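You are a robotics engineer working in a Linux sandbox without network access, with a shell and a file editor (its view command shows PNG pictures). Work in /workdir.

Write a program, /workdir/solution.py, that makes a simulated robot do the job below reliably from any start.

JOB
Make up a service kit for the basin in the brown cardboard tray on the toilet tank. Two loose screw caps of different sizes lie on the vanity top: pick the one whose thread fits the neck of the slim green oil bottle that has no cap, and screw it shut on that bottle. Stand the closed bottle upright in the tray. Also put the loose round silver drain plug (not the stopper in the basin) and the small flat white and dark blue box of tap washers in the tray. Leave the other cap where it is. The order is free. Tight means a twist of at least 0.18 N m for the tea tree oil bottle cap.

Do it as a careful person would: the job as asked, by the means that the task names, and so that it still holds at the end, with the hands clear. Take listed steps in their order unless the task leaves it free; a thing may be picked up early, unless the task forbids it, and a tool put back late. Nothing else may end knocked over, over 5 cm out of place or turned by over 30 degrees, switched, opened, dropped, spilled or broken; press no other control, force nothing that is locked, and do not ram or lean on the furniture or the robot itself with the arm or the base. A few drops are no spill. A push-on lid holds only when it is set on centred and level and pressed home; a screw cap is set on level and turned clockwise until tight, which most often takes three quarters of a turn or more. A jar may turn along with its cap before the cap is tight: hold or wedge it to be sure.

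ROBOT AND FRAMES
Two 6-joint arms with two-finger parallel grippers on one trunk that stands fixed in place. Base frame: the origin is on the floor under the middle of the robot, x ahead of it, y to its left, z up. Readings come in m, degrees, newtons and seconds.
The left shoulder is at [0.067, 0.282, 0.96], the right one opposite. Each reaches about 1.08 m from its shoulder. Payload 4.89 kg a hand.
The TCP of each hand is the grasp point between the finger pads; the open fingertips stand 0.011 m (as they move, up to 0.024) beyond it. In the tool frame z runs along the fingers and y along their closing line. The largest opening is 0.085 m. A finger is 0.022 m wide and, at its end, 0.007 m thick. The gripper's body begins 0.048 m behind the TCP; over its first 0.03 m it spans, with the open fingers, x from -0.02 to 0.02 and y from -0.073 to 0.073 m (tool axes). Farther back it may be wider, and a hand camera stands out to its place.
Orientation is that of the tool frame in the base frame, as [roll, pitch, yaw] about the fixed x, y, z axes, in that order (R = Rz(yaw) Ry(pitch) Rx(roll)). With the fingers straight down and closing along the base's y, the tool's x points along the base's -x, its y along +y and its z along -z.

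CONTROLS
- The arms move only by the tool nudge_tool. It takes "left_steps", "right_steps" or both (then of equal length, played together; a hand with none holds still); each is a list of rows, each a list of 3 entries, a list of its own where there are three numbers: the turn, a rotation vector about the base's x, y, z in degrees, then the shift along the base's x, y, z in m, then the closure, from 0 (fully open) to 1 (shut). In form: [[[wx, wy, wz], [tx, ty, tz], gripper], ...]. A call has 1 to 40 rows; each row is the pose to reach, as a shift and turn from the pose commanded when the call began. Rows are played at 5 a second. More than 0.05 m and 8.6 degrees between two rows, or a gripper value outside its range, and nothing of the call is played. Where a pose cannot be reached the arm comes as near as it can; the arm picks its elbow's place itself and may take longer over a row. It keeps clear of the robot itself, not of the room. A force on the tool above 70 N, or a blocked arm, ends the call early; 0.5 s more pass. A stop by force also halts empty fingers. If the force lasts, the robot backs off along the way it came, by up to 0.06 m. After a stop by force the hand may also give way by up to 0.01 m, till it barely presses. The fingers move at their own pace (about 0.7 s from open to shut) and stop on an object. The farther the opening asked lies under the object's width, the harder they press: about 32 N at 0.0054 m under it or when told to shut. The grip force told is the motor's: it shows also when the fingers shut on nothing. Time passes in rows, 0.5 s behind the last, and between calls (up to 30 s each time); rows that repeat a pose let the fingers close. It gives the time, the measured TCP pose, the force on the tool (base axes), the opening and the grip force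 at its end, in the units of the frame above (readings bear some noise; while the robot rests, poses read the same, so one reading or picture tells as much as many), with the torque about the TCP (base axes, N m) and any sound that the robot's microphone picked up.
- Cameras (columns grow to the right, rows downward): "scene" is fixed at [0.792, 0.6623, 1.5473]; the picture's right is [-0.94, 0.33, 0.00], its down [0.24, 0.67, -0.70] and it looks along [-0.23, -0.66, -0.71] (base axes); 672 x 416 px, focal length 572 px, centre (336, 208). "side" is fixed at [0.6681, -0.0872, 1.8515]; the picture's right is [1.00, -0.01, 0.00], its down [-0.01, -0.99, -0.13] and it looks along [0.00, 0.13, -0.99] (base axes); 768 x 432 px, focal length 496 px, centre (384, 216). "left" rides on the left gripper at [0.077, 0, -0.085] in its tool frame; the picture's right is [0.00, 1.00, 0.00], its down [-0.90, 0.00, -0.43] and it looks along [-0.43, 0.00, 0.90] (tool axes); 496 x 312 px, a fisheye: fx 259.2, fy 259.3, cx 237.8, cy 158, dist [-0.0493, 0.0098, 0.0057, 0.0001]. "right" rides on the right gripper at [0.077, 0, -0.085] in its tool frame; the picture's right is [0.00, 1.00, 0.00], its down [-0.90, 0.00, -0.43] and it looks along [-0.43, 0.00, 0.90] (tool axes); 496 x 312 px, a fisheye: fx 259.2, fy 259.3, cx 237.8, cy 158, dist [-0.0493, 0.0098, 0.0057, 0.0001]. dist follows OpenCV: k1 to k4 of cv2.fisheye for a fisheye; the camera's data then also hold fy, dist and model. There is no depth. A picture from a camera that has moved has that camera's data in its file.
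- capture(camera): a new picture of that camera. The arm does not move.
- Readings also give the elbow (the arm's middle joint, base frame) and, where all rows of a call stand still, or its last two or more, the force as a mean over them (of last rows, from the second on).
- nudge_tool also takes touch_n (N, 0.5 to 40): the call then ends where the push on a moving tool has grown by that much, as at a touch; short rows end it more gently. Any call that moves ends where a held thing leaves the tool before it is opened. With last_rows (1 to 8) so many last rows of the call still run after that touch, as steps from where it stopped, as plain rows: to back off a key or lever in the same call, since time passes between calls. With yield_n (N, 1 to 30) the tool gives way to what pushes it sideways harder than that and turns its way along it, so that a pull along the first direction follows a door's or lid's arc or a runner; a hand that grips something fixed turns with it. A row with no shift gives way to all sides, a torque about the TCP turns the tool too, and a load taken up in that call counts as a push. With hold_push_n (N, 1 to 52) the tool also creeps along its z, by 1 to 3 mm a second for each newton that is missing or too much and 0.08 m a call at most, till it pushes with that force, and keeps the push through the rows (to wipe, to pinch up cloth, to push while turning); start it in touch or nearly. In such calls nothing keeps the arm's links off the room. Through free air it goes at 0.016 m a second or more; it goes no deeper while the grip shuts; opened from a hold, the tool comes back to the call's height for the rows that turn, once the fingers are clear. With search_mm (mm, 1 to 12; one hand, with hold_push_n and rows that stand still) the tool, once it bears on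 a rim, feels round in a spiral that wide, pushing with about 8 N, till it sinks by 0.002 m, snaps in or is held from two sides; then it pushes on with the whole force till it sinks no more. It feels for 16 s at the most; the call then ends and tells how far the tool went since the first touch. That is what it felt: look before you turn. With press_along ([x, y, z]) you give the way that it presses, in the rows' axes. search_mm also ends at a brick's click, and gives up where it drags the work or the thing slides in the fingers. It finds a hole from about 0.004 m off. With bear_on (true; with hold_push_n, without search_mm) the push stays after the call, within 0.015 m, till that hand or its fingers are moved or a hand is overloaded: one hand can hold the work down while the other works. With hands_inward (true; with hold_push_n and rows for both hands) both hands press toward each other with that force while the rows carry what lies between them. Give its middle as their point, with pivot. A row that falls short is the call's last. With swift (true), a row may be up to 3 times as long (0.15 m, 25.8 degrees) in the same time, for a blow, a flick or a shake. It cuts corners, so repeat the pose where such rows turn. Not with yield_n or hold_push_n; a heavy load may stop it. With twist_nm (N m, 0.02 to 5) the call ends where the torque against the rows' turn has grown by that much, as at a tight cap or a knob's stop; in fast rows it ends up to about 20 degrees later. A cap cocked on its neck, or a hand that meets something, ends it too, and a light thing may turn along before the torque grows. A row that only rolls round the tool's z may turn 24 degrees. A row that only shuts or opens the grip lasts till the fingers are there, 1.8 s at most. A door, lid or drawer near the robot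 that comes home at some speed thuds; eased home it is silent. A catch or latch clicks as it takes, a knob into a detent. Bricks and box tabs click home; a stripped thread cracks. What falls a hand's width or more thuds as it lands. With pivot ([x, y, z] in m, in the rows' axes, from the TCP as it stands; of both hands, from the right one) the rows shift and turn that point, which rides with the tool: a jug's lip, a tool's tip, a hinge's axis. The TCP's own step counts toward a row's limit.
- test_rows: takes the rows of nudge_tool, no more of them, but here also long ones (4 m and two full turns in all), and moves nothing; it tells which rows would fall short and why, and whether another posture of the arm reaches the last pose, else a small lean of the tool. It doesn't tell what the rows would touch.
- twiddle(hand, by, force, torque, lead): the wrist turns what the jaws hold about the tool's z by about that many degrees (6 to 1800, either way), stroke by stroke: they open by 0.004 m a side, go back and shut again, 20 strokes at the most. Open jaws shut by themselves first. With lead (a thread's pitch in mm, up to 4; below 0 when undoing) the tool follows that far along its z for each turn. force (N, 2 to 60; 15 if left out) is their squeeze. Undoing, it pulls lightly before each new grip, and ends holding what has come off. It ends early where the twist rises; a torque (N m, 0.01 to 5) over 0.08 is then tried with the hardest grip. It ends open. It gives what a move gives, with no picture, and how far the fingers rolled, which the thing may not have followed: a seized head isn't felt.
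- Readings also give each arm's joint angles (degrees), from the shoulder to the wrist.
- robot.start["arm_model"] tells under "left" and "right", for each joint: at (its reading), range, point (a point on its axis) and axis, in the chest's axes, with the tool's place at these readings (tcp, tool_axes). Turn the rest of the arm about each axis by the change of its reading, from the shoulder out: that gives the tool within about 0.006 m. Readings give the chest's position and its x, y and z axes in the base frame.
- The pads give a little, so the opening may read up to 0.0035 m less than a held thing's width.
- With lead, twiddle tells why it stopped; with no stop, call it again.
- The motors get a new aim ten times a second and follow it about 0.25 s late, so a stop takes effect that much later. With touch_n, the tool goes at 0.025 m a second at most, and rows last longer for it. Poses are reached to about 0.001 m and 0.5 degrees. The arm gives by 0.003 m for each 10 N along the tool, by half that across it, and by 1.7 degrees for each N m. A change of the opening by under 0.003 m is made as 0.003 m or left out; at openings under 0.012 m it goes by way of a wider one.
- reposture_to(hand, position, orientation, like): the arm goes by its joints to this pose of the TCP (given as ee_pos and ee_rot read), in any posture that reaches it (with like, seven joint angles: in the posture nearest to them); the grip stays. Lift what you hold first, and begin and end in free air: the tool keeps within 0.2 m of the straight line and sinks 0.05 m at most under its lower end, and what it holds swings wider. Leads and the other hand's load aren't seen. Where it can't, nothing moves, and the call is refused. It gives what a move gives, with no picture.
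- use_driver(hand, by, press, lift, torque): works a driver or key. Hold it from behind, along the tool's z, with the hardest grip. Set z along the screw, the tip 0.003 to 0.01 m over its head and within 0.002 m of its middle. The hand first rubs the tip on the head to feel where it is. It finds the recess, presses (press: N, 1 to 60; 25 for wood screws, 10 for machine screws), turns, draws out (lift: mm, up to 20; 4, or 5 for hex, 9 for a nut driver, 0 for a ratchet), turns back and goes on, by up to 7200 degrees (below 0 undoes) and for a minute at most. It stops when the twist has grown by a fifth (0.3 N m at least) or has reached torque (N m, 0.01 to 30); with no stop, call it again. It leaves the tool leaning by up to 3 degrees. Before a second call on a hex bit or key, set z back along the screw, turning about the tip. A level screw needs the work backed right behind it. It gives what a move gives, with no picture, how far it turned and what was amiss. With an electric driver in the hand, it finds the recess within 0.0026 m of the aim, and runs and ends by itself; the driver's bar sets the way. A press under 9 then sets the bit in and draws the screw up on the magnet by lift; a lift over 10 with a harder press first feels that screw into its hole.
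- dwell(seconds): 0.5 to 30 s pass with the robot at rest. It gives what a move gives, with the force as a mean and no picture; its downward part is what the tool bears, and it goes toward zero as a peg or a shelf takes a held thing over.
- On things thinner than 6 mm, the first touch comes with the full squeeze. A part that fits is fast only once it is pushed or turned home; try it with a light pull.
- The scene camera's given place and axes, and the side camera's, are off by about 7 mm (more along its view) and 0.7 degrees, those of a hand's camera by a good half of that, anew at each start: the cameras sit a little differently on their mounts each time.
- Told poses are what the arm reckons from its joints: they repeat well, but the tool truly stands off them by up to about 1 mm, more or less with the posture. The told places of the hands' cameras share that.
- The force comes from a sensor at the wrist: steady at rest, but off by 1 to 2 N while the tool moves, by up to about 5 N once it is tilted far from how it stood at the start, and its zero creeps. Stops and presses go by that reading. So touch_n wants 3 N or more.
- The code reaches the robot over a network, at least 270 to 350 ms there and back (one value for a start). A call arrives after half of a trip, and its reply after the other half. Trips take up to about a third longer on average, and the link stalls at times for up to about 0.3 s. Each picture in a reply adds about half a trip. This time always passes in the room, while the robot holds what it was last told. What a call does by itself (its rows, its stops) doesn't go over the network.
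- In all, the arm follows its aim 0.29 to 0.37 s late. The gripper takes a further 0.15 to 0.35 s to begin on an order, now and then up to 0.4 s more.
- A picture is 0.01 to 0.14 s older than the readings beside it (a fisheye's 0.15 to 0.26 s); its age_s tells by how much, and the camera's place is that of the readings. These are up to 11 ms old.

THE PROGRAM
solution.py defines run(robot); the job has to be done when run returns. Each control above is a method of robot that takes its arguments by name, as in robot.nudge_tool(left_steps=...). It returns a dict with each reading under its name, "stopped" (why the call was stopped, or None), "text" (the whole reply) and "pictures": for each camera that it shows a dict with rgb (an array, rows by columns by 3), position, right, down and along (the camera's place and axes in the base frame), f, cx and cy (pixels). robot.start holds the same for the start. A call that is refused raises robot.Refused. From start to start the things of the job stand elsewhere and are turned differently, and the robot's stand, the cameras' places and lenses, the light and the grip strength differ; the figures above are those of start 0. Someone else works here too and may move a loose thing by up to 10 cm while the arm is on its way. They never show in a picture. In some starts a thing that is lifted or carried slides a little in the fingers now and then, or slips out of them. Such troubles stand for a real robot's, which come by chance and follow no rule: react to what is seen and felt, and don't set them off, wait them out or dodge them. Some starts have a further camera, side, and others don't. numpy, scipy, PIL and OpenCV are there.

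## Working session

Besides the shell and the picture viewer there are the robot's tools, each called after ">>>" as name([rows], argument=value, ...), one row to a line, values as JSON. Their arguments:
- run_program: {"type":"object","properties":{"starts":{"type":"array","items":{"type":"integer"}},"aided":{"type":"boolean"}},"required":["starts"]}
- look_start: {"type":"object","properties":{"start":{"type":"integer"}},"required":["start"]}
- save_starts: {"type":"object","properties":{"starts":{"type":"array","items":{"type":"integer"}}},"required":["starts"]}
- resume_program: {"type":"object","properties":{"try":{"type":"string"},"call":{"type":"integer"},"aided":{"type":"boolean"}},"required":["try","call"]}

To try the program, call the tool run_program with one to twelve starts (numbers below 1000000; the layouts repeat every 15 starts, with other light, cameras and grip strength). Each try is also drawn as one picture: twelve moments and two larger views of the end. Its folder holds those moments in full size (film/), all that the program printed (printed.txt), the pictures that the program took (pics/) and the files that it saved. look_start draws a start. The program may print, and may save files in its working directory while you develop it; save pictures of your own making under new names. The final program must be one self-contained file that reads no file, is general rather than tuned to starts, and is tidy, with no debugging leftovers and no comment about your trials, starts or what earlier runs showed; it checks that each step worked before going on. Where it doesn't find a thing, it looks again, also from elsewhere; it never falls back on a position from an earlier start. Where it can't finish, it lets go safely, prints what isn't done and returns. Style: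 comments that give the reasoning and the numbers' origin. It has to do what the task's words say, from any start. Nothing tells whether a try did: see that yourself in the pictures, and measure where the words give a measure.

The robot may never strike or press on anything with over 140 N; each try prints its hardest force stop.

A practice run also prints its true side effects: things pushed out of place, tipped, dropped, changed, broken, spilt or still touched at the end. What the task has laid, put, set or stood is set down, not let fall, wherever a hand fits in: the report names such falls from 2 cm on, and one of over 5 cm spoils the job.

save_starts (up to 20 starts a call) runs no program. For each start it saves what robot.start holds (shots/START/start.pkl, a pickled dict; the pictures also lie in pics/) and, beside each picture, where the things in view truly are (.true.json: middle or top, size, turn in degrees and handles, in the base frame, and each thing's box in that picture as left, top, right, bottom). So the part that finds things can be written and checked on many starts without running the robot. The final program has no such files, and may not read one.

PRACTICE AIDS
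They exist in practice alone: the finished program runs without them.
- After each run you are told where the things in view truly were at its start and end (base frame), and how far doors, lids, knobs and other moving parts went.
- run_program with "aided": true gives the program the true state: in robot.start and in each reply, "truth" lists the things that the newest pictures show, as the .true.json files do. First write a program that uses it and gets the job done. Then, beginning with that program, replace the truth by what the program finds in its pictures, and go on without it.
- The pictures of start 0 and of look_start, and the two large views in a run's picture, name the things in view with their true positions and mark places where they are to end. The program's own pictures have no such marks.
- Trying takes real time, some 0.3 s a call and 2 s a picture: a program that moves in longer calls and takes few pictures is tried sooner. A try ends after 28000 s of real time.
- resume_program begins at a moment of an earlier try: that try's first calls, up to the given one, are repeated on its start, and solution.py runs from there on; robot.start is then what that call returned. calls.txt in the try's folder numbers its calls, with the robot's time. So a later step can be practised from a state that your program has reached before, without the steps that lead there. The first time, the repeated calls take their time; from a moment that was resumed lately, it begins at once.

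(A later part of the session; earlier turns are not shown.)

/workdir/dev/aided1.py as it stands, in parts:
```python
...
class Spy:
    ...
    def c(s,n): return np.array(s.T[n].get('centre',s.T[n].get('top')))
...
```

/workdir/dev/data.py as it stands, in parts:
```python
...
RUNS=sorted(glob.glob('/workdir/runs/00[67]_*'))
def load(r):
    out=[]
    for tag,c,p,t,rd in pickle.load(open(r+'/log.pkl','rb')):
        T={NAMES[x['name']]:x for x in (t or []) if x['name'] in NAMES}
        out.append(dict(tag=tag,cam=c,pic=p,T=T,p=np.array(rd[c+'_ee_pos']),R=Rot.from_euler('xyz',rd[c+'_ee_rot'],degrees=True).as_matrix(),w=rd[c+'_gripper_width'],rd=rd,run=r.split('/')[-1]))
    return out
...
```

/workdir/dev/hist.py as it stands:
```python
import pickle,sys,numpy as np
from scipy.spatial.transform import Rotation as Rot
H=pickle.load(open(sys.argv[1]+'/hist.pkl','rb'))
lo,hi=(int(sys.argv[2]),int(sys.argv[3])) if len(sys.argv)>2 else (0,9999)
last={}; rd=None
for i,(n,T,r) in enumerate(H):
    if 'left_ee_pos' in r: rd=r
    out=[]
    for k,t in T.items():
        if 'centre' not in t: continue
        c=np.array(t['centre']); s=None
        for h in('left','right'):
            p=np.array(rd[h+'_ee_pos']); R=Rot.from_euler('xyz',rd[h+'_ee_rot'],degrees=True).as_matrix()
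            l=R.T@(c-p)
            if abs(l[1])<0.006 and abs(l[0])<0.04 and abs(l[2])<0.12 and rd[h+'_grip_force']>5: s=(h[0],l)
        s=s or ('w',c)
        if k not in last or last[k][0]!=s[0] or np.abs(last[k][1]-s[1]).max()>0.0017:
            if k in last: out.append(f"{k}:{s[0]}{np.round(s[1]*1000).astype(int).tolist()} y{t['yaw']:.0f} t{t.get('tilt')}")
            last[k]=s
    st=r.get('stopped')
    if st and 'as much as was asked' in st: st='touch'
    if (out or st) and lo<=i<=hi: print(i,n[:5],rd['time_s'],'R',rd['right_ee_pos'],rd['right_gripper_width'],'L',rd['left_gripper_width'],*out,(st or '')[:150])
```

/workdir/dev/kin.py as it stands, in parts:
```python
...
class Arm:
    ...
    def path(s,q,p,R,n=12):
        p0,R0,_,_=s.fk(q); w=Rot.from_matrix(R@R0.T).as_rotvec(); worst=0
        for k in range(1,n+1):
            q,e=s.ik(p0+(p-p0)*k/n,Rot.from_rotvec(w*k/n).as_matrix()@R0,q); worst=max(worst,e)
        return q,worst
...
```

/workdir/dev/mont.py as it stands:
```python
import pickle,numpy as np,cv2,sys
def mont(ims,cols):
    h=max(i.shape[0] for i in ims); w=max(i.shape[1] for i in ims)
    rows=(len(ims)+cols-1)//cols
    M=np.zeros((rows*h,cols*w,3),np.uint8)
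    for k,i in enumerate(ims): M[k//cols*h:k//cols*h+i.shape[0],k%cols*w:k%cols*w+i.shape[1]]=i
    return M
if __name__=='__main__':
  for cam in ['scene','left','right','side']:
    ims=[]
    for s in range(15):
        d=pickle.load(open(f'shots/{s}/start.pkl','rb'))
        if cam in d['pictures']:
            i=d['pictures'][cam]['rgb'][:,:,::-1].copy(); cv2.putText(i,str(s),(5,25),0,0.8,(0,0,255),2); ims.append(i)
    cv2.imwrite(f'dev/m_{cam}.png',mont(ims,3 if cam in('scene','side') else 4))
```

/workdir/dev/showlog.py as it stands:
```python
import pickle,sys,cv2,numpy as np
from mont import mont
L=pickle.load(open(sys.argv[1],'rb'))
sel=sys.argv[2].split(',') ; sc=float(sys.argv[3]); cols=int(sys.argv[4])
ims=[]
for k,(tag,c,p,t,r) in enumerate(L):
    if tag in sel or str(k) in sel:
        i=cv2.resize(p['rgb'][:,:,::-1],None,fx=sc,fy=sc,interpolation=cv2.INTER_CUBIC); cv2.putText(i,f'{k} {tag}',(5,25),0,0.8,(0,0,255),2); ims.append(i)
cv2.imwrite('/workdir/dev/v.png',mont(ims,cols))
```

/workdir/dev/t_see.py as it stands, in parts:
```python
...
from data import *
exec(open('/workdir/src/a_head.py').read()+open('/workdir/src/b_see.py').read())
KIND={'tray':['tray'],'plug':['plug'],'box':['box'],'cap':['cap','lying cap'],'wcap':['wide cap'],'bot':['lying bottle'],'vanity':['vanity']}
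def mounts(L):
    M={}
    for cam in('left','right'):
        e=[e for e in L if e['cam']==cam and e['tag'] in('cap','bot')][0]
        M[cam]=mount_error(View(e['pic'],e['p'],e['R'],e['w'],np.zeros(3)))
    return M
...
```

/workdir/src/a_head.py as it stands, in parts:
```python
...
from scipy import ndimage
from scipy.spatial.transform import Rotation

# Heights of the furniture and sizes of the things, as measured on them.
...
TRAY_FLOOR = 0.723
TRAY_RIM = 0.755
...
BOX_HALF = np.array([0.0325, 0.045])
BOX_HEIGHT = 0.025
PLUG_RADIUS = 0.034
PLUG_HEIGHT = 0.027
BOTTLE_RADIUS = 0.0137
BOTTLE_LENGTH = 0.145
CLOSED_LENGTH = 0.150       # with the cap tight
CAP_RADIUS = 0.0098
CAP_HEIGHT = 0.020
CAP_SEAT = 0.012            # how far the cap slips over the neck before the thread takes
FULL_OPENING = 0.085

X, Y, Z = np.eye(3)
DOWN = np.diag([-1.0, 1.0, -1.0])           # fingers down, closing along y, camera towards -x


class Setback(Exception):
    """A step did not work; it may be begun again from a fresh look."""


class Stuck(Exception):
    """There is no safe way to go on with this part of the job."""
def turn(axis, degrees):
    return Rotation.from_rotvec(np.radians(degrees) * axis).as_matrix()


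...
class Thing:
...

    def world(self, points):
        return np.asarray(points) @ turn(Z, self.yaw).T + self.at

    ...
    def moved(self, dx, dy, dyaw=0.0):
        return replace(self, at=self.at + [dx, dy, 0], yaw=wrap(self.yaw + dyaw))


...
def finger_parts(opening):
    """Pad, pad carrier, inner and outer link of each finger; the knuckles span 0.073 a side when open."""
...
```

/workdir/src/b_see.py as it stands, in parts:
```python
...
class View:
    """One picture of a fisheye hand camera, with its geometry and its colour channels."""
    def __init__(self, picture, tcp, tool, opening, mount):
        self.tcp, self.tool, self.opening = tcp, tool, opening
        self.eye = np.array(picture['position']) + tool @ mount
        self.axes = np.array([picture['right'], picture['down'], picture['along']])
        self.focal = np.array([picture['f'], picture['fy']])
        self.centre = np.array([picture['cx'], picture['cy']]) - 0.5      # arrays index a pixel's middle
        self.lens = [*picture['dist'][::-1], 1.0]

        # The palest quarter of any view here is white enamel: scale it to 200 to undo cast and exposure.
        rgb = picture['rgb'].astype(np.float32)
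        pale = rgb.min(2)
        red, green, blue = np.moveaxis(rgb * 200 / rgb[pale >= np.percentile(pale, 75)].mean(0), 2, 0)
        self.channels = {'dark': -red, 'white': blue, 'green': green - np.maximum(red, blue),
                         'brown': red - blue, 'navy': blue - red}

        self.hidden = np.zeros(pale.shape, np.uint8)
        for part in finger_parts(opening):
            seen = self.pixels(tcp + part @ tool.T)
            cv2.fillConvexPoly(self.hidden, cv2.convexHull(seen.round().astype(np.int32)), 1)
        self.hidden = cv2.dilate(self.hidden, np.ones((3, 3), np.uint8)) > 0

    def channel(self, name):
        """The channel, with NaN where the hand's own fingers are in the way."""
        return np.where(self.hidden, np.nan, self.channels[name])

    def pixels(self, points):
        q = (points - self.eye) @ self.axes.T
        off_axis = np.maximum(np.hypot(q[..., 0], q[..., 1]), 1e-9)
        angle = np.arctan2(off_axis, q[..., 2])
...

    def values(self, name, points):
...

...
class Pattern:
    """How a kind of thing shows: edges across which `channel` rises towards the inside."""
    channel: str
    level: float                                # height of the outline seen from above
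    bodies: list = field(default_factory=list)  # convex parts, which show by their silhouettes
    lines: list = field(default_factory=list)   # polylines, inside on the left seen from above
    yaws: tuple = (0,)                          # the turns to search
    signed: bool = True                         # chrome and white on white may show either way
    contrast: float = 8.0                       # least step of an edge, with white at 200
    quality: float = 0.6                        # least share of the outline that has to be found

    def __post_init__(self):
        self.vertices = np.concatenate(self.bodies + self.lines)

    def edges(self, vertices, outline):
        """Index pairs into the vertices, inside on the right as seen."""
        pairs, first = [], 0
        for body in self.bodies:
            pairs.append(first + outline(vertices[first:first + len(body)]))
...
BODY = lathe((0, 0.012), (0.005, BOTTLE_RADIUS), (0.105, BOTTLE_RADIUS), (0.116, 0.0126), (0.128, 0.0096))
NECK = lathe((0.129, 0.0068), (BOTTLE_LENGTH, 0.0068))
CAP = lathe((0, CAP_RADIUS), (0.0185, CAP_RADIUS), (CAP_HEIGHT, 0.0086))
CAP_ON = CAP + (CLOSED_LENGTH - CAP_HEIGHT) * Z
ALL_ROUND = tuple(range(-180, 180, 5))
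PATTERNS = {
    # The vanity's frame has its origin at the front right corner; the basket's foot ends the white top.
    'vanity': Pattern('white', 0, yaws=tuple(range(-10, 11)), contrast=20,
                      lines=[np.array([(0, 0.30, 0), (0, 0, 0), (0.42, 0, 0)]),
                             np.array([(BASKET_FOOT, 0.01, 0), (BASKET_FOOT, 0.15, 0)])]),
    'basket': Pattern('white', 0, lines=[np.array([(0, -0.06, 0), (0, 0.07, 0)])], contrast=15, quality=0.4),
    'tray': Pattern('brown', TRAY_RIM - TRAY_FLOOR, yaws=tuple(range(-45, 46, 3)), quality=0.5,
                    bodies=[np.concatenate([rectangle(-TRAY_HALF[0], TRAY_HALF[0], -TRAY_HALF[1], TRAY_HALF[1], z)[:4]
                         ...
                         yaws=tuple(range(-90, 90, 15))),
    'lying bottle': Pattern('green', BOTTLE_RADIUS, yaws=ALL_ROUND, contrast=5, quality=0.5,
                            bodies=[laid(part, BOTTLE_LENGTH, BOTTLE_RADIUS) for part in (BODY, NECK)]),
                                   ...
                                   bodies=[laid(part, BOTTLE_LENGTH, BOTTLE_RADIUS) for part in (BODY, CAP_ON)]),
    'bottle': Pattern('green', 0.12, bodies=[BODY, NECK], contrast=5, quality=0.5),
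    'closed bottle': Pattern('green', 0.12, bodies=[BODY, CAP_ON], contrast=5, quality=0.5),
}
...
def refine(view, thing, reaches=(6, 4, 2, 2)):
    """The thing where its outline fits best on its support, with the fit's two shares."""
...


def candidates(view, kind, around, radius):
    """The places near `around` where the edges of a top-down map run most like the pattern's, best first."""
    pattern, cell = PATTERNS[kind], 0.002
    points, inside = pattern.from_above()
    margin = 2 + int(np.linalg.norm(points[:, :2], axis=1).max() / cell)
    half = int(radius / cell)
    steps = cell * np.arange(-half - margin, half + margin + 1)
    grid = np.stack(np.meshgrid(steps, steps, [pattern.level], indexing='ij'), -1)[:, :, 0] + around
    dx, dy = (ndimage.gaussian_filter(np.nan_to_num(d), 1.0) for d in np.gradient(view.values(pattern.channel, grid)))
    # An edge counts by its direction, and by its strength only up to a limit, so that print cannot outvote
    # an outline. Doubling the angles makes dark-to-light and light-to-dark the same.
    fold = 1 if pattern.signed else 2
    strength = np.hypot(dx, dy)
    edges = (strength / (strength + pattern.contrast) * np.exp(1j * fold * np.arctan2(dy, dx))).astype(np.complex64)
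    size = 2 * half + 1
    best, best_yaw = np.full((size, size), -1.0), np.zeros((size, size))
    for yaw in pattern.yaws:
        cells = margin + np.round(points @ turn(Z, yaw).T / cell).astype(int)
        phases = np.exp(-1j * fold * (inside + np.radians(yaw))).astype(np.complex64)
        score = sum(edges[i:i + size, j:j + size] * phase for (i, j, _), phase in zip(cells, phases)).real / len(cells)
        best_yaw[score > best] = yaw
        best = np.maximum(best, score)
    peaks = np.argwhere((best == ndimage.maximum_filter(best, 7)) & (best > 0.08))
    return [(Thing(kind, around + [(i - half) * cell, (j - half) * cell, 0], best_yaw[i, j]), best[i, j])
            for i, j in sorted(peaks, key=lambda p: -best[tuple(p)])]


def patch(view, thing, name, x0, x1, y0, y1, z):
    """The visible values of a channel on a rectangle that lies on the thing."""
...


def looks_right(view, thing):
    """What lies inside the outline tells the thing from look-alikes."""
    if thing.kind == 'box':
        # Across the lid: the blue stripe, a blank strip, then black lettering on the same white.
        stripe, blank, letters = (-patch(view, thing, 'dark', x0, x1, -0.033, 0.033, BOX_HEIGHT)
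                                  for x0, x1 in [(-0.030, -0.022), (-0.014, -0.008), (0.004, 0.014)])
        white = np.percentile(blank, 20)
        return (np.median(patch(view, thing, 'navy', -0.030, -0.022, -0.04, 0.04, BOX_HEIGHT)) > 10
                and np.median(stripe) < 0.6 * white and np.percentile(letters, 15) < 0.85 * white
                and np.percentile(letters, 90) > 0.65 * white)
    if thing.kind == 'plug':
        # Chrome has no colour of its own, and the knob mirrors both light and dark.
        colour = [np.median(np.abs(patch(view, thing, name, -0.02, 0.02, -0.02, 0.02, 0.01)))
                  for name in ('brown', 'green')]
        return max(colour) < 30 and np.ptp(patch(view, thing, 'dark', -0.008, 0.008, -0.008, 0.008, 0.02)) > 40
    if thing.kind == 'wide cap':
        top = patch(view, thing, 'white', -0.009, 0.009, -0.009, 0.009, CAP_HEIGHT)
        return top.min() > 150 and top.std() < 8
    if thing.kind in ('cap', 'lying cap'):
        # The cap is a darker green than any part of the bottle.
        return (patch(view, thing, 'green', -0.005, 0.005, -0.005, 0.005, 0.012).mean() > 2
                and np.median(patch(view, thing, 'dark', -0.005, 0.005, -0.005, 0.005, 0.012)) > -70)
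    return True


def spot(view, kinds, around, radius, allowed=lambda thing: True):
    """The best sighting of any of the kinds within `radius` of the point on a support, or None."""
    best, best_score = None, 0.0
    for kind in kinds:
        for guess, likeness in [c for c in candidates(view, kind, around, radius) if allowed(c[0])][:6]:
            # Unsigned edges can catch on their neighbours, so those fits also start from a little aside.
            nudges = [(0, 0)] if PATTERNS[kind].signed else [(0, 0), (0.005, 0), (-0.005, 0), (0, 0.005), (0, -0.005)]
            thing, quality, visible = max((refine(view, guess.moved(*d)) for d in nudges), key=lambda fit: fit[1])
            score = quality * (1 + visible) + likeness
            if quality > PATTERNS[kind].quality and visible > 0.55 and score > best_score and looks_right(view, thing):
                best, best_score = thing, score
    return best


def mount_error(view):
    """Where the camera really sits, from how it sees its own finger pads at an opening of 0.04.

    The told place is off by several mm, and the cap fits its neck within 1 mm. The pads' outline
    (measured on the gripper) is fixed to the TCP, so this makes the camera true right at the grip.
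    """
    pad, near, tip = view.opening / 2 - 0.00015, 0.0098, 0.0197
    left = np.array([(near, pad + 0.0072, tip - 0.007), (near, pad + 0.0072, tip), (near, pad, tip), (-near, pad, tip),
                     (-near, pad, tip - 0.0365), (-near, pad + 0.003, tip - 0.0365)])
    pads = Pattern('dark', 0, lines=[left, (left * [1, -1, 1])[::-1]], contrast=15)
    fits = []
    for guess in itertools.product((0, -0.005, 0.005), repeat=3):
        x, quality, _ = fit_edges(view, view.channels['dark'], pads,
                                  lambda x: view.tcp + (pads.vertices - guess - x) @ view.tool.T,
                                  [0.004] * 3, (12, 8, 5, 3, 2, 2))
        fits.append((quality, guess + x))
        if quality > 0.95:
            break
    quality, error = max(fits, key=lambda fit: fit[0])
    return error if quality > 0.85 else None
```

```bash
cd /workdir; for r in 007_start4 007_start7 006_start10 007_start13; do echo == $r; python dev/hist.py runs/$r | cut -c1-210; done; cd dev; python showlog.py ../runs/007_start1/log.pkl survey,cal1,tray,rsurvey,plug2,box2,boxover,bot2,erect,cap2,over,botover,botdone,final 0.8 4
```

```text
== 007_start4
18 nudge 29.1 R [0.6362, 0.1072, 0.8177] 0.0205 L 0.0851 plug:r[0, 0, 24] y-164 t0 
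20 nudge 31.1 R [0.6361, 0.1071, 0.8602] 0.0 L 0.0851 plug:r[0, 0, 67] y-160 t0 stopped in row 3 (right hand): the held thing left the tool; the commanded pose is now the measured one
21 nudge 32.9 R [0.6365, 0.1074, 0.8799] 0.0851 L 0.0851 plug:w[636, 107, 793] y-160 t0 
27 nudge 40.5 R [0.6357, 0.1069, 0.8166] 0.02 L 0.0851 plug:r[0, 0, 23] y-160 t0 
34 nudge 51.2 R [0.8751, -0.3299, 0.7748] 0.02 L 0.0851 plug:r[-1, 0, 25] y-160 t0 
35 nudge 53.0 R [0.8752, -0.3301, 0.7628] 0.02 L 0.0851 touch
36 nudge 54.5 R [0.8752, -0.3301, 0.7628] 0.0405 L 0.0851 plug:w[875, -330, 737] y-160 t0 
46 nudge 70.5 R [0.7627, 0.1299, 0.8073] 0.0669 L 0.0851 box:r[-4, 0, 14] y-90 t0 
48 nudge 72.5 R [0.7305, 0.13, 0.8607] 0.0596 L 0.0851 box:w[752, 130, 792] y-89 t0 stopped in row 4 (right hand): the held thing left the tool; the commanded pose is now the measured one
57 nudge 85.0 R [0.7503, 0.1299, 0.8076] 0.0664 L 0.0851 box:r[-5, 0, 14] y-89 t0 
66 nudge 97.2 R [0.8756, -0.18, 0.7509] 0.0664 L 0.0851 touch
67 nudge 98.9 R [0.8755, -0.1799, 0.7509] 0.0752 L 0.0851 box:w[878, -180, 736] y-90 t0 
75 nudge 110.8 R [0.6001, -0.1, 0.9998] 0.0851 L 0.0451 bot:w[564, 136, 794] y-89 t90 
76 captu 110.8 R [0.6001, -0.1, 0.9998] 0.0851 L 0.0451 bot:w[607, 140, 794] y-88 t90 
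78 nudge 118.6 R [0.6001, -0.1, 0.9998] 0.0851 L 0.0275 bot:l[4, 0, 12] y-88 t90 
91 nudge 138.3 R [0.4802, 0.0998, 0.8081] 0.0196 L 0.0275 cap:r[0, 0, 18] y-90 t0 
95 nudge 143.5 R [0.5797, 0.1593, 0.9926] 0.0196 L 0.0275 bot:r[0, 1, 113] y-48 t0 
101 nudge 149.9 R [0.581, 0.1586, 0.9876] 0.0196 L 0.0275 bot:r[-1, 0, 108] y-48 t0 
102 nudge 151.9 R [0.5808, 0.1583, 0.9782] 0.0196 L 0.0275 bot:r[-1, -1, 99] y-48 t0 touch
104 nudge 170.9 R [0.5858, 0.1607, 0.9651] 0.0196 L 0.0273 bot:r[-1, 2, 88] y-42 t2 
106 nudge 179.2 R [0.5852, 0.1605, 0.9632] 0.0196 L 0.0273 bot:r[-1, -1, 85] y-41 t2 stopped in row 35 (right hand): the torque grew by the amount asked; the commanded pose is now the measured one
120 nudge 198.2 R [0.8757, -0.2577, 0.8817] 0.0196 L 0.07 touch
122 nudge 200.5 R [0.8757, -0.2577, 0.8817] 0.0499 L 0.07 bot:w[878, -260, 796] y53 t0 cap:w[878, -260, 864] y-180 t0 
== 007_start7
18 nudge 30.6 R [0.5768, 0.2522, 0.8171] 0.0207 L 0.0851 plug:r[0, 0, 23] y-75 t0 
26 nudge 44.5 R [0.8749, -0.2797, 0.7607] 0.0203 L 0.0851 touch
27 nudge 46.1 R [0.8749, -0.2797, 0.7607] 0.0401 L 0.0851 plug:w[875, -280, 737] y-79 t0 
37 nudge 65.1 R [0.7635, 0.1808, 0.806] 0.0663 L 0.0851 box:r[-4, 1, 13] y-90 t0 
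46 nudge 80.0 R [0.8751, -0.1301, 0.7498] 0.0663 L 0.0851 touch
47 nudge 81.7 R [0.875, -0.1301, 0.7497] 0.0749 L 0.0851 box:w[878, -130, 736] y-90 t0 
58 nudge 98.9 R [0.6008, -0.1001, 1.0005] 0.0847 L 0.0276 bot:l[5, 1, 11] y-90 t90 
61 nudge 105.4 R [0.6009, -0.1, 1.0005] 0.0847 L 0.0268 bot:l[-32, -1, 3] y-42 t5 
71 nudge 120.8 R [0.4799, 0.1508, 0.8083] 0.0196 L 0.0268 cap:r[0, -1, 18] y-90 t0 
73 nudge 123.9 R [0.4792, 0.1493, 0.9902] 0.0173 L 0.0268 cap:r[-1, -1, -28] y-88 t1 
75 nudge 126.3 R [0.5834, 0.2158, 0.9654] 0.0173 L 0.0268 bot:r[0, 1, 112] y-41 t3 
81 nudge 133.2 R [0.585, 0.2153, 0.9607] 0.0167 L 0.0268 bot:r[-2, 0, 108] y-41 t2 
82 nudge 135.6 R [0.5858, 0.2157, 0.9468] 0.0167 L 0.0268 bot:r[-2, 0, 94] y-41 t2 touch
84 nudge 153.8 R [0.5818, 0.2198, 0.9471] 0.0167 L 0.0264 bot:r[2, 3, 94] y-40 t2 
86 nudge 163.1 R [0.5818, 0.2191, 0.9475] 0.0167 L 0.0264 bot:r[-2, 3, 94] y-40 t2 
87 nudge 166.7 R [0.5812, 0.2191, 0.9457] 0.03 L 0.0264 bot:l[-29, 0, 3] y-40 t2 
90 nudge 174.4 R [0.5819, 0.2182, 0.9463] 0.0144 L 0.0264 bot:r[2, 1, 92] y-40 t1 
91 nudge 175.6 R [0.582, 0.2185, 0.9459] 0.0141 L 0.0264 stopped in row 2 (right hand): the torque grew by the amount asked; the commanded pose is now the measured one
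105 nudge 197.1 R [0.8747, -0.2078, 0.8871] 0.0141 L 0.0699 bot:r[3, 0, 89] y170 t0 touch
107 nudge 199.4 R [0.8749, -0.2078, 0.8876] 0.05 L 0.0699 bot:w[872, -208, 796] y170 t0 
== 006_start10
18 nudge 25.5 R [0.6607, 0.257, 0.8169] 0.0198 L 0.0851 plug:r[0, 0, 23] y-156 t0 
20 nudge 27.6 R [0.6608, 0.2574, 0.8598] 0.0 L 0.0851 plug:r[0, 0, 67] y-161 t0 stopped in row 3 (right hand): the held thing left the tool; the commanded pose is now the measured one
21 nudge 29.3 R [0.6609, 0.2565, 0.8801] 0.0851 L 0.0851 plug:w[661, 257, 793] y-161 t0 
27 nudge 36.6 R [0.6621, 0.2563, 0.8167] 0.0198 L 0.0851 plug:r[1, 0, 23] y-160 t0 
31 nudge 43.3 R [0.8549, -0.0699, 0.86] 0.0198 L 0.0851 plug:r[1, 0, 25] y-160 t0 
35 nudge 49.0 R [0.875, -0.2308, 0.7622] 0.0198 L 0.0851 touch
36 nudge 50.7 R [0.875, -0.2308, 0.7622] 0.0397 L 0.0851 plug:w[875, -231, 737] y-160 t0 
46 nudge 66.3 R [0.7629, 0.2302, 0.8071] 0.0669 L 0.0851 box:r[-5, -1, 13] y-90 t0 
55 nudge 78.1 R [0.8757, -0.0802, 0.7562] 0.0666 L 0.0851 touch
56 nudge 79.7 R [0.8756, -0.0801, 0.7564] 0.0755 L 0.0851 box:w[875, -81, 736] y-90 t0 
67 nudge 96.2 R [0.6, -0.0997, 1.0003] 0.0851 L 0.0275 bot:l[4, 0, 11] y-90 t90 
69 nudge 98.3 R [0.6001, -0.0998, 1.0002] 0.0851 L 0.0 bot:l[1, -5, 80] y-90 t90 stopped in row 5 (left hand): the held thing left the tool; the commanded pose is now the measured one
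70 nudge 100.1 R [0.6001, -0.0997, 1.0002] 0.0851 L 0.0851 bot:w[512, 225, 794] y-90 t90 
77 nudge 109.0 R [0.6, -0.0997, 1.0003] 0.0851 L 0.0275 bot:l[4, 0, 10] y-90 t90 
90 nudge 128.4 R [0.4804, 0.2004, 0.8079] 0.0195 L 0.0275 cap:r[0, 0, 18] y-90 t0 
94 nudge 133.6 R [0.5799, 0.2611, 0.9879] 0.0195 L 0.0275 bot:r[-1, 0, 108] y-20 t0 cap:r[0, 0, 15] y-115 t0 
101 nudge 142.1 R [0.5804, 0.2618, 0.9763] 0.0195 L 0.0275 bot:r[0, 1, 96] y-20 t0 touch
103 nudge 147.2 R [0.5804, 0.2612, 0.9624] 0.0195 L 0.0275 bot:r[0, 0, 83] y-20 t0 
118 nudge 174.1 R [0.8755, -0.1575, 0.8793] 0.0195 L 0.0707 touch
120 nudge 176.7 R [0.8754, -0.1575, 0.8794] 0.0499 L 0.0707 bot:w[876, -158, 796] y112 t0 cap:w[876, -158, 864] y-180 t0 
== 007_start13
18 nudge 29.3 R [0.6388, 0.1598, 0.8164] 0.0208 L 0.0853 plug:r[0, 0, 22] y-63 t0 
26 nudge 42.3 R [0.8753, -0.2798, 0.7599] 0.0204 L 0.0853 touch
27 nudge 43.9 R [0.8752, -0.2797, 0.7599] 0.0397 L 0.0853 plug:w[875, -280, 737] y-59 t0 
33 nudge 54.7 R [0.7463, 0.2094, 0.8461] 0.0783 L 0.0853 box:w[695, 171, 792] y-52 t0 
34 captu 54.7 R [0.7463, 0.2094, 0.8461] 0.0783 L 0.0853 box:w[682, 156, 792] y-53 t0 
37 nudge 62.5 R [0.6808, 0.156, 0.8081] 0.0664 L 0.0853 box:r[-3, -1, 16] y-59 t0 
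46 nudge 75.4 R [0.8749, -0.1302, 0.7516] 0.0659 L 0.0853 touch
47 nudge 77.1 R [0.8749, -0.1302, 0.7516] 0.0756 L 0.0853 box:w[877, -128, 736] y-85 t0 
58 nudge 94.6 R [0.6004, -0.0994, 0.9995] 0.0853 L 0.0275 bot:l[4, 1, 11] y-90 t90 
71 nudge 115.6 R [0.48, 0.1499, 0.8083] 0.0195 L 0.0275 cap:r[0, 0, 18] y-90 t0 
75 nudge 121.2 R [0.5792, 0.2111, 0.9915] 0.0195 L 0.0275 bot:r[-1, 0, 113] y-25 t0 
81 nudge 127.9 R [0.5826, 0.2105, 0.9862] 0.0195 L 0.0275 bot:r[-2, 0, 107] y-25 t0 
82 nudge 129.9 R [0.5826, 0.2102, 0.9784] 0.0195 L 0.0275 bot:r[-3, 0, 100] y-25 t0 touch
84 nudge 134.3 R [0.5819, 0.21, 0.9648] 0.0195 L 0.0279 bot:r[-1, -1, 89] y-25 t1 stopped in row 2 (right hand): it sank and bears again, or is held from two sides; the commanded pose is now the measured one
86 nudge 142.8 R [0.5814, 0.2102, 0.9609] 0.0195 L 0.0275 bot:r[1, 0, 86] y-24 t1 stopped in row 36 (right hand): the torque grew by the amount asked; the commanded pose is now the measured one
100 nudge 163.8 R [0.8754, -0.2081, 0.8817] 0.0195 L 0.0699 touch
102 nudge 166.2 R [0.8754, -0.2081, 0.8817] 0.05 L 0.0699 bot:w[874, -208, 796] y74 t0 cap:w[874, -208, 864] y180 t0 
```

View /workdir/dev/v.png

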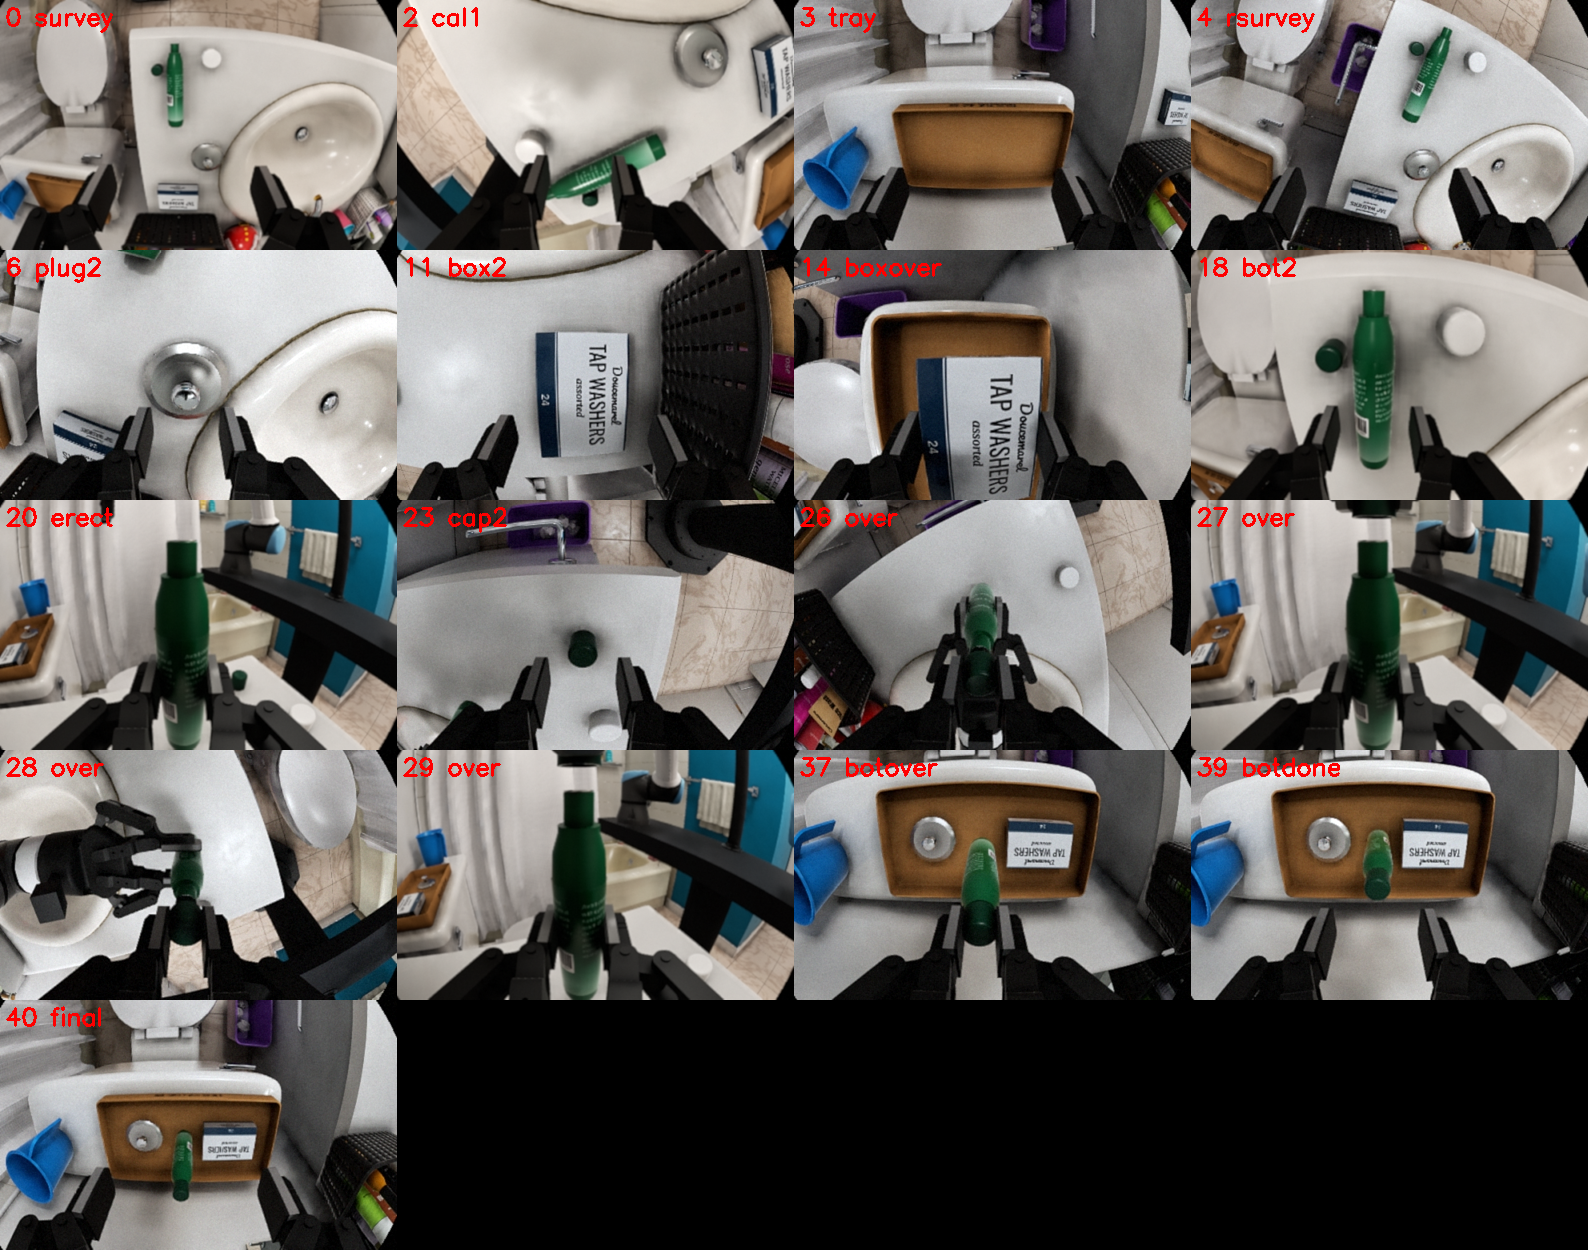

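```bash
cd /workdir; grep -rh "in reach" runs/*/printed.txt runs/*/out.txt 2>/dev/null | cut -c1-400 | sort | uniq -c | sort -rn | head -5; grep -rh "fall short\|falls short" runs/*/printed.txt runs/*/out.txt 2>/dev/null | cut -c1-600 | head -4
python - <<'E'
import re
p='/workdir/src/a_head.py'; s=open(p).read()
s=s.replace('''from scipy.spatial.transform import Rotation
''','''from scipy.spatial import KDTree
from scipy.spatial.transform import Rotation
''')
s=s.replace('''FULL_OPENING = 0.085
''','''FULL_OPENING = 0.085

SIZES = {                   # half length, half width and height, standing upright
    'bottle': (BOTTLE_RADIUS, BOTTLE_RADIUS, BOTTLE_LENGTH),
    'closed bottle': (BOTTLE_RADIUS, BOTTLE_RADIUS, CLOSED_LENGTH),
    'box': (*BOX_HALF, BOX_HEIGHT),
    'plug': (PLUG_RADIUS, PLUG_RADIUS, PLUG_HEIGHT),
    'wide cap': (0.0175, 0.0175, CAP_HEIGHT),
    'cap': (CAP_RADIUS, CAP_RADIUS, CAP_HEIGHT),
}
''')
s=s.replace('''    def world(self, points):''','''    @property
    def name(self):
        return self.kind.removeprefix('lying ').removeprefix('upturned ')

    @property
    def upright(self):
        return self.kind == self.name

    def frame(self):
        """The middle of its foot, and its axes with z from foot to top, whichever way up it is."""
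        radius, _, height = SIZES[self.name]
        if self.kind.startswith('lying'):
            return self.world((-height / 2, 0, radius)), turn(Z, self.yaw) @ turn(Y, 90)
        if self.kind.startswith('upturned'):
            return self.world((0, 0, height)), turn(Z, self.yaw) @ turn(Y, 180)
        return self.at, turn(Z, self.yaw)

    def world(self, points):''')
open(p,'w').write(s)

p='/workdir/src/b_see.py'; s=open(p).read()
s=s.replace('''        self.hidden = np.zeros(pale.shape, np.uint8)
        for part in finger_parts(opening):
            seen = self.pixels(tcp + part @ tool.T)
            cv2.fillConvexPoly(self.hidden, cv2.convexHull(seen.round().astype(np.int32)), 1)
        self.hidden = cv2.dilate(self.hidden, np.ones((3, 3), np.uint8)) > 0

    def channel(self, name):
        """The channel, with NaN where the hand's own fingers are in the way."""
''','''        self.hidden = np.zeros(pale.shape, bool)
        self.hide_fingers(tcp, tool, opening)

    def hide_fingers(self, tcp, tool, opening):
        fingers = np.zeros(self.hidden.shape, np.uint8)
        for part in finger_parts(opening):
            seen = self.pixels(tcp + part @ tool.T)
            cv2.fillConvexPoly(fingers, cv2.convexHull(seen.round().astype(np.int32)), 1)
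        self.hidden |= ndimage.binary_dilation(fingers, np.ones((3, 3)))

    def channel(self, name):
        """The channel, with NaN where fingers are in the way."""
''')
s=s.replace("    level: float                                # height of the outline seen from above\n","    levels: tuple                               # heights at which the outline is looked for from above\n")
s=s.replace("    quality: float = 0.6                        # least share of the outline that has to be found\n","    quality: float = 0.6                        # least share of the visible outline that has to be found\n    visible: float = 0.5                        # least share of the outline that has to be in view\n")
s=re.sub(r"Pattern\('(\w+)', (0|0\.006|BOX_HEIGHT|CAP_HEIGHT|CAP_RADIUS|BOTTLE_RADIUS|TRAY_RIM - TRAY_FLOOR),",r"Pattern('\1', (\2,),",s)
s=s.replace("Pattern('green', 0.12, bodies=[BODY, NECK], contrast=5, quality=0.5)","Pattern('green', (0.01, 0.06, 0.11), bodies=[BODY, NECK], contrast=5, quality=0.45)")
s=s.replace("Pattern('green', 0.12, bodies=[BODY, CAP_ON], contrast=5, quality=0.5)","Pattern('green', (0.01, 0.06, 0.11), bodies=[BODY, CAP_ON], contrast=5, quality=0.45)")
s=s.replace("yaws=ALL_ROUND, contrast=5, quality=0.5,","yaws=ALL_ROUND, contrast=5, quality=0.45,")
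s=s.replace("yaws=tuple(range(-45, 46, 3)), quality=0.5,","yaws=tuple(range(-45, 46, 3)), quality=0.5, visible=0.3,")
s=s.replace("'cap': Pattern('dark', (CAP_RADIUS,), bodies=[CAP], contrast=15),","'cap': Pattern('dark', (CAP_RADIUS,), bodies=[CAP], contrast=15),")
s=s.replace('''    grid = np.stack(np.meshgrid(steps, steps, [pattern.level], indexing='ij'), -1)[:, :, 0] + around
    dx, dy = (ndimage.gaussian_filter(np.nan_to_num(d), 1.0) for d in np.gradient(view.values(pattern.channel, grid)))
''','''    grid = np.stack(np.meshgrid(steps, steps, pattern.levels, indexing='ij'), -1) + around
    dx, dy = (ndimage.gaussian_filter(np.nan_to_num(d), (1, 1, 0))
              for d in np.gradient(view.values(pattern.channel, grid), axis=(0, 1)))
''')
s=s.replace('''    edges = (strength / (strength + pattern.contrast) * np.exp(1j * fold * np.arctan2(dy, dx))).astype(np.complex64)
''','''    edges = strength / (strength + pattern.contrast) * np.exp(1j * fold * np.arctan2(dy, dx))
    edges = edges.mean(2).astype(np.complex64)
''')
s=s.replace('''                and np.median(patch(view, thing, 'dark', -0.005, 0.005, -0.005, 0.005, 0.012)) > -70)
    return True
''','''                and np.median(patch(view, thing, 'dark', -0.005, 0.005, -0.005, 0.005, 0.012)) > -70)
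    if thing.name.endswith('bottle'):
        # Green all along its axis, but for the white lettering.
        foot, axes = thing.frame()
        green = view.values('green', foot + np.linspace(0.005, 0.135, 27)[:, None] * axes[:, 2])
        return np.sum(green > 3) > 4 * np.sum(green <= 3)
    return True
''')
a=s.index("def spot("); b=s.index("def mount_error(")
s=s[:a]+'''def spot(view, kinds, around, radius, allowed=lambda thing: True, expected=None):
    """The best sighting of any of the kinds within `radius` of the point on a support, or None."""
    guesses = [(expected, 0.3)] if expected else []
    for kind in kinds:
        guesses += [c for c in candidates(view, kind, around, radius) if allowed(c[0])][:6]
    best, best_score = None, 0.0
    for guess, likeness in guesses:
        pattern = PATTERNS[guess.kind]
        # Unsigned edges can catch on their neighbours, so those fits also start from a little aside.
        nudges = [(0, 0)] if pattern.signed else [(0, 0), (0.005, 0), (-0.005, 0), (0, 0.005), (0, -0.005)]
        thing, quality, visible = max((refine(view, guess.moved(*d)) for d in nudges), key=lambda fit: fit[1])
        score = quality * (1 + visible) + likeness
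        if quality > pattern.quality and visible > pattern.visible and score > best_score and looks_right(view, thing):
            best, best_score = thing, score
    return best


'''+s[b:]
open(p,'w').write(s)
E
cat > dev/t_stand.py <<'E'
import sys,time; sys.path.insert(0,'/workdir/dev')
from t_see import *
D={r:load(r) for r in RUNS if '006_start2' not in r}; MM={r:mounts(L) for r,L in D.items()}
def V(r,e): return View(e['pic'],e['p'],e['R'],e['w'],MM[r][e['cam']])
for tag in('botdone','final'):
    o=[]
    for r,L in D.items():
      for e in L:
        if e['tag']==tag:
            v=V(r,e); c=np.r_[e['T']['bot']['centre'][:2],TRAY_FLOOR]; t=spot(v,['closed bottle','lying closed bottle'],c+[0.02,0.01,0],0.15); o.append((None if t is None else (t.kind[0],np.round(1000*(t.at-c)[:2]).tolist())))
    print(tag,o)
E
python dev/t_stand.py; python dev/t_see.py bot
```

```text
      1 {'stopped': None, 'text': 'every row is in reach', 'every row is in reach': '', 'truth': [{'name': 'tea tree oil bottle', 'centre': [0.526, 0.191, 0.892], 'size': [0.028, 0.028, 0.145], 'yaw': -25.0, 'tilt': 0, 'foot_top_z': [0.819, 0.964]}, {'name': 'plug', 'centre': [0.647, 0.173, 0.793], 'size': [0.068, 0.068, 0.027], 'yaw': 110.0, 'tilt': 0, 'foot_top_z': [0.78, 0.807], 'handles': [[0.647, 0.1
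      1 {'stopped': None, 'text': 'every row is in reach', 'every row is in reach': '', 'truth': [{'name': 'tea tree oil bottle', 'centre': [0.508, 0.18, 0.794], 'size': [0.028, 0.028, 0.145], 'yaw': -90.0, 'tilt': 90, 'foot_top_z': [0.78, 0.808]}, {'name': 'plug', 'centre': [0.647, 0.173, 0.793], 'size': [0.068, 0.068, 0.027], 'yaw': 110.0, 'tilt': 0, 'foot_top_z': [0.78, 0.807], 'handles': [[0.647, 0.17
{'stopped': None, 'text': 'right hand would fall short: row 2 (row 2: joint 3 at its end (1 is at the shoulder); short by 0.174 m and 0.0 degrees; no clear posture reaches the last pose from here)', 'right hand would fall short': 'row 2 (row 2: joint 3 at its end (1 is at the shoulder); short by 0.174 m and 0.0 degrees; no clear posture reaches the last pose from here)', 'truth': [{'name': 'tea tree oil bottle', 'centre': [0.508, 0.18, 0.794], 'size': [0.028, 0.028, 0.145], 'yaw': -90.0, 'tilt': 90, 'foot_top_z': [0.78, 0.808]}, {'name': 'plug', 'centre': [0.647, 0.173, 0.793], 'size': [0.068,
{'stopped': None, 'text': 'right hand would fall short: row 1, 2 (row 1: joint 3 at its end (1 is at the shoulder); short by 0.06 m and 0.0 degrees; no clear posture reaches the last pose from here)', 'right hand would fall short': 'row 1, 2 (row 1: joint 3 at its end (1 is at the shoulder); short by 0.06 m and 0.0 degrees; no clear posture reaches the last pose from here)', 'truth': [{'name': 'tea tree oil bottle', 'centre': [0.526, 0.191, 0.892], 'size': [0.028, 0.028, 0.145], 'yaw': -25.0, 'tilt': 0, 'foot_top_z': [0.819, 0.964]}, {'name': 'plug', 'centre': [0.647, 0.173, 0.793], 'size': [0
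botdone [('c', [1.0, -0.0]), ('c', [2.0, 0.0]), ('c', [2.0, 0.0]), ('c', [0.0, -0.0]), ('c', [1.0, -0.0]), ('c', [0.0, 0.0]), ('c', [1.0, 1.0]), ('c', [2.0, 1.0]), ('c', [1.0, -1.0]), ('c', [-1.0, -0.0]), ('c', [0.0, 1.0])]
final [('c', [0.0, 1.0]), ('c', [2.0, 1.0]), ('c', [2.0, 1.0]), ('c', [-0.0, -0.0]), ('c', [2.0, 0.0]), ('c', [-0.0, 0.0]), ('c', [1.0, -0.0]), ('c', [3.0, 1.0]), ('c', [0.0, -2.0]), ('c', [-2.0, -0.0]), ('c', [-0.0, 1.0])]
bot survey 11 mean [-0.23 -0.96 -0.04  0.82  1.  ] sd [1.42 1.16 0.34] minq [0.76 1.  ] t0.1 []
bot rsurvey 11 mean [-0.43  0.49 -0.13  0.83  0.97] sd [0.92 1.46 0.36] minq [0.81 0.73] t0.2 []
bot survey2 12 mean [ 0.54 -0.73  0.03  0.83  1.  ] sd [1.39 0.98 0.36] minq [0.8 1. ] t0.2 []
bot bot 12 mean [ 0.28 -0.22  0.13  0.79  1.  ] sd [0.69 0.42 0.16] minq [0.7 1. ] t0.2 []
bot bot2 11 mean [ 0.18 -0.05  0.18  0.7   1.  ] sd [0.67 0.47 0.25] minq [0.58 1.  ] t0.2 []
bot cal0 11 mean [ 1.25 -0.46 -0.02  0.74  1.  ] sd [1.59 0.66 0.24] minq [0.64 1.  ] t0.2 []
bot cal1 11 mean [ 0.21 -0.58  0.    0.71  0.75] sd [1.08 0.82 0.29] minq [0.51 0.67] t0.2 []
```

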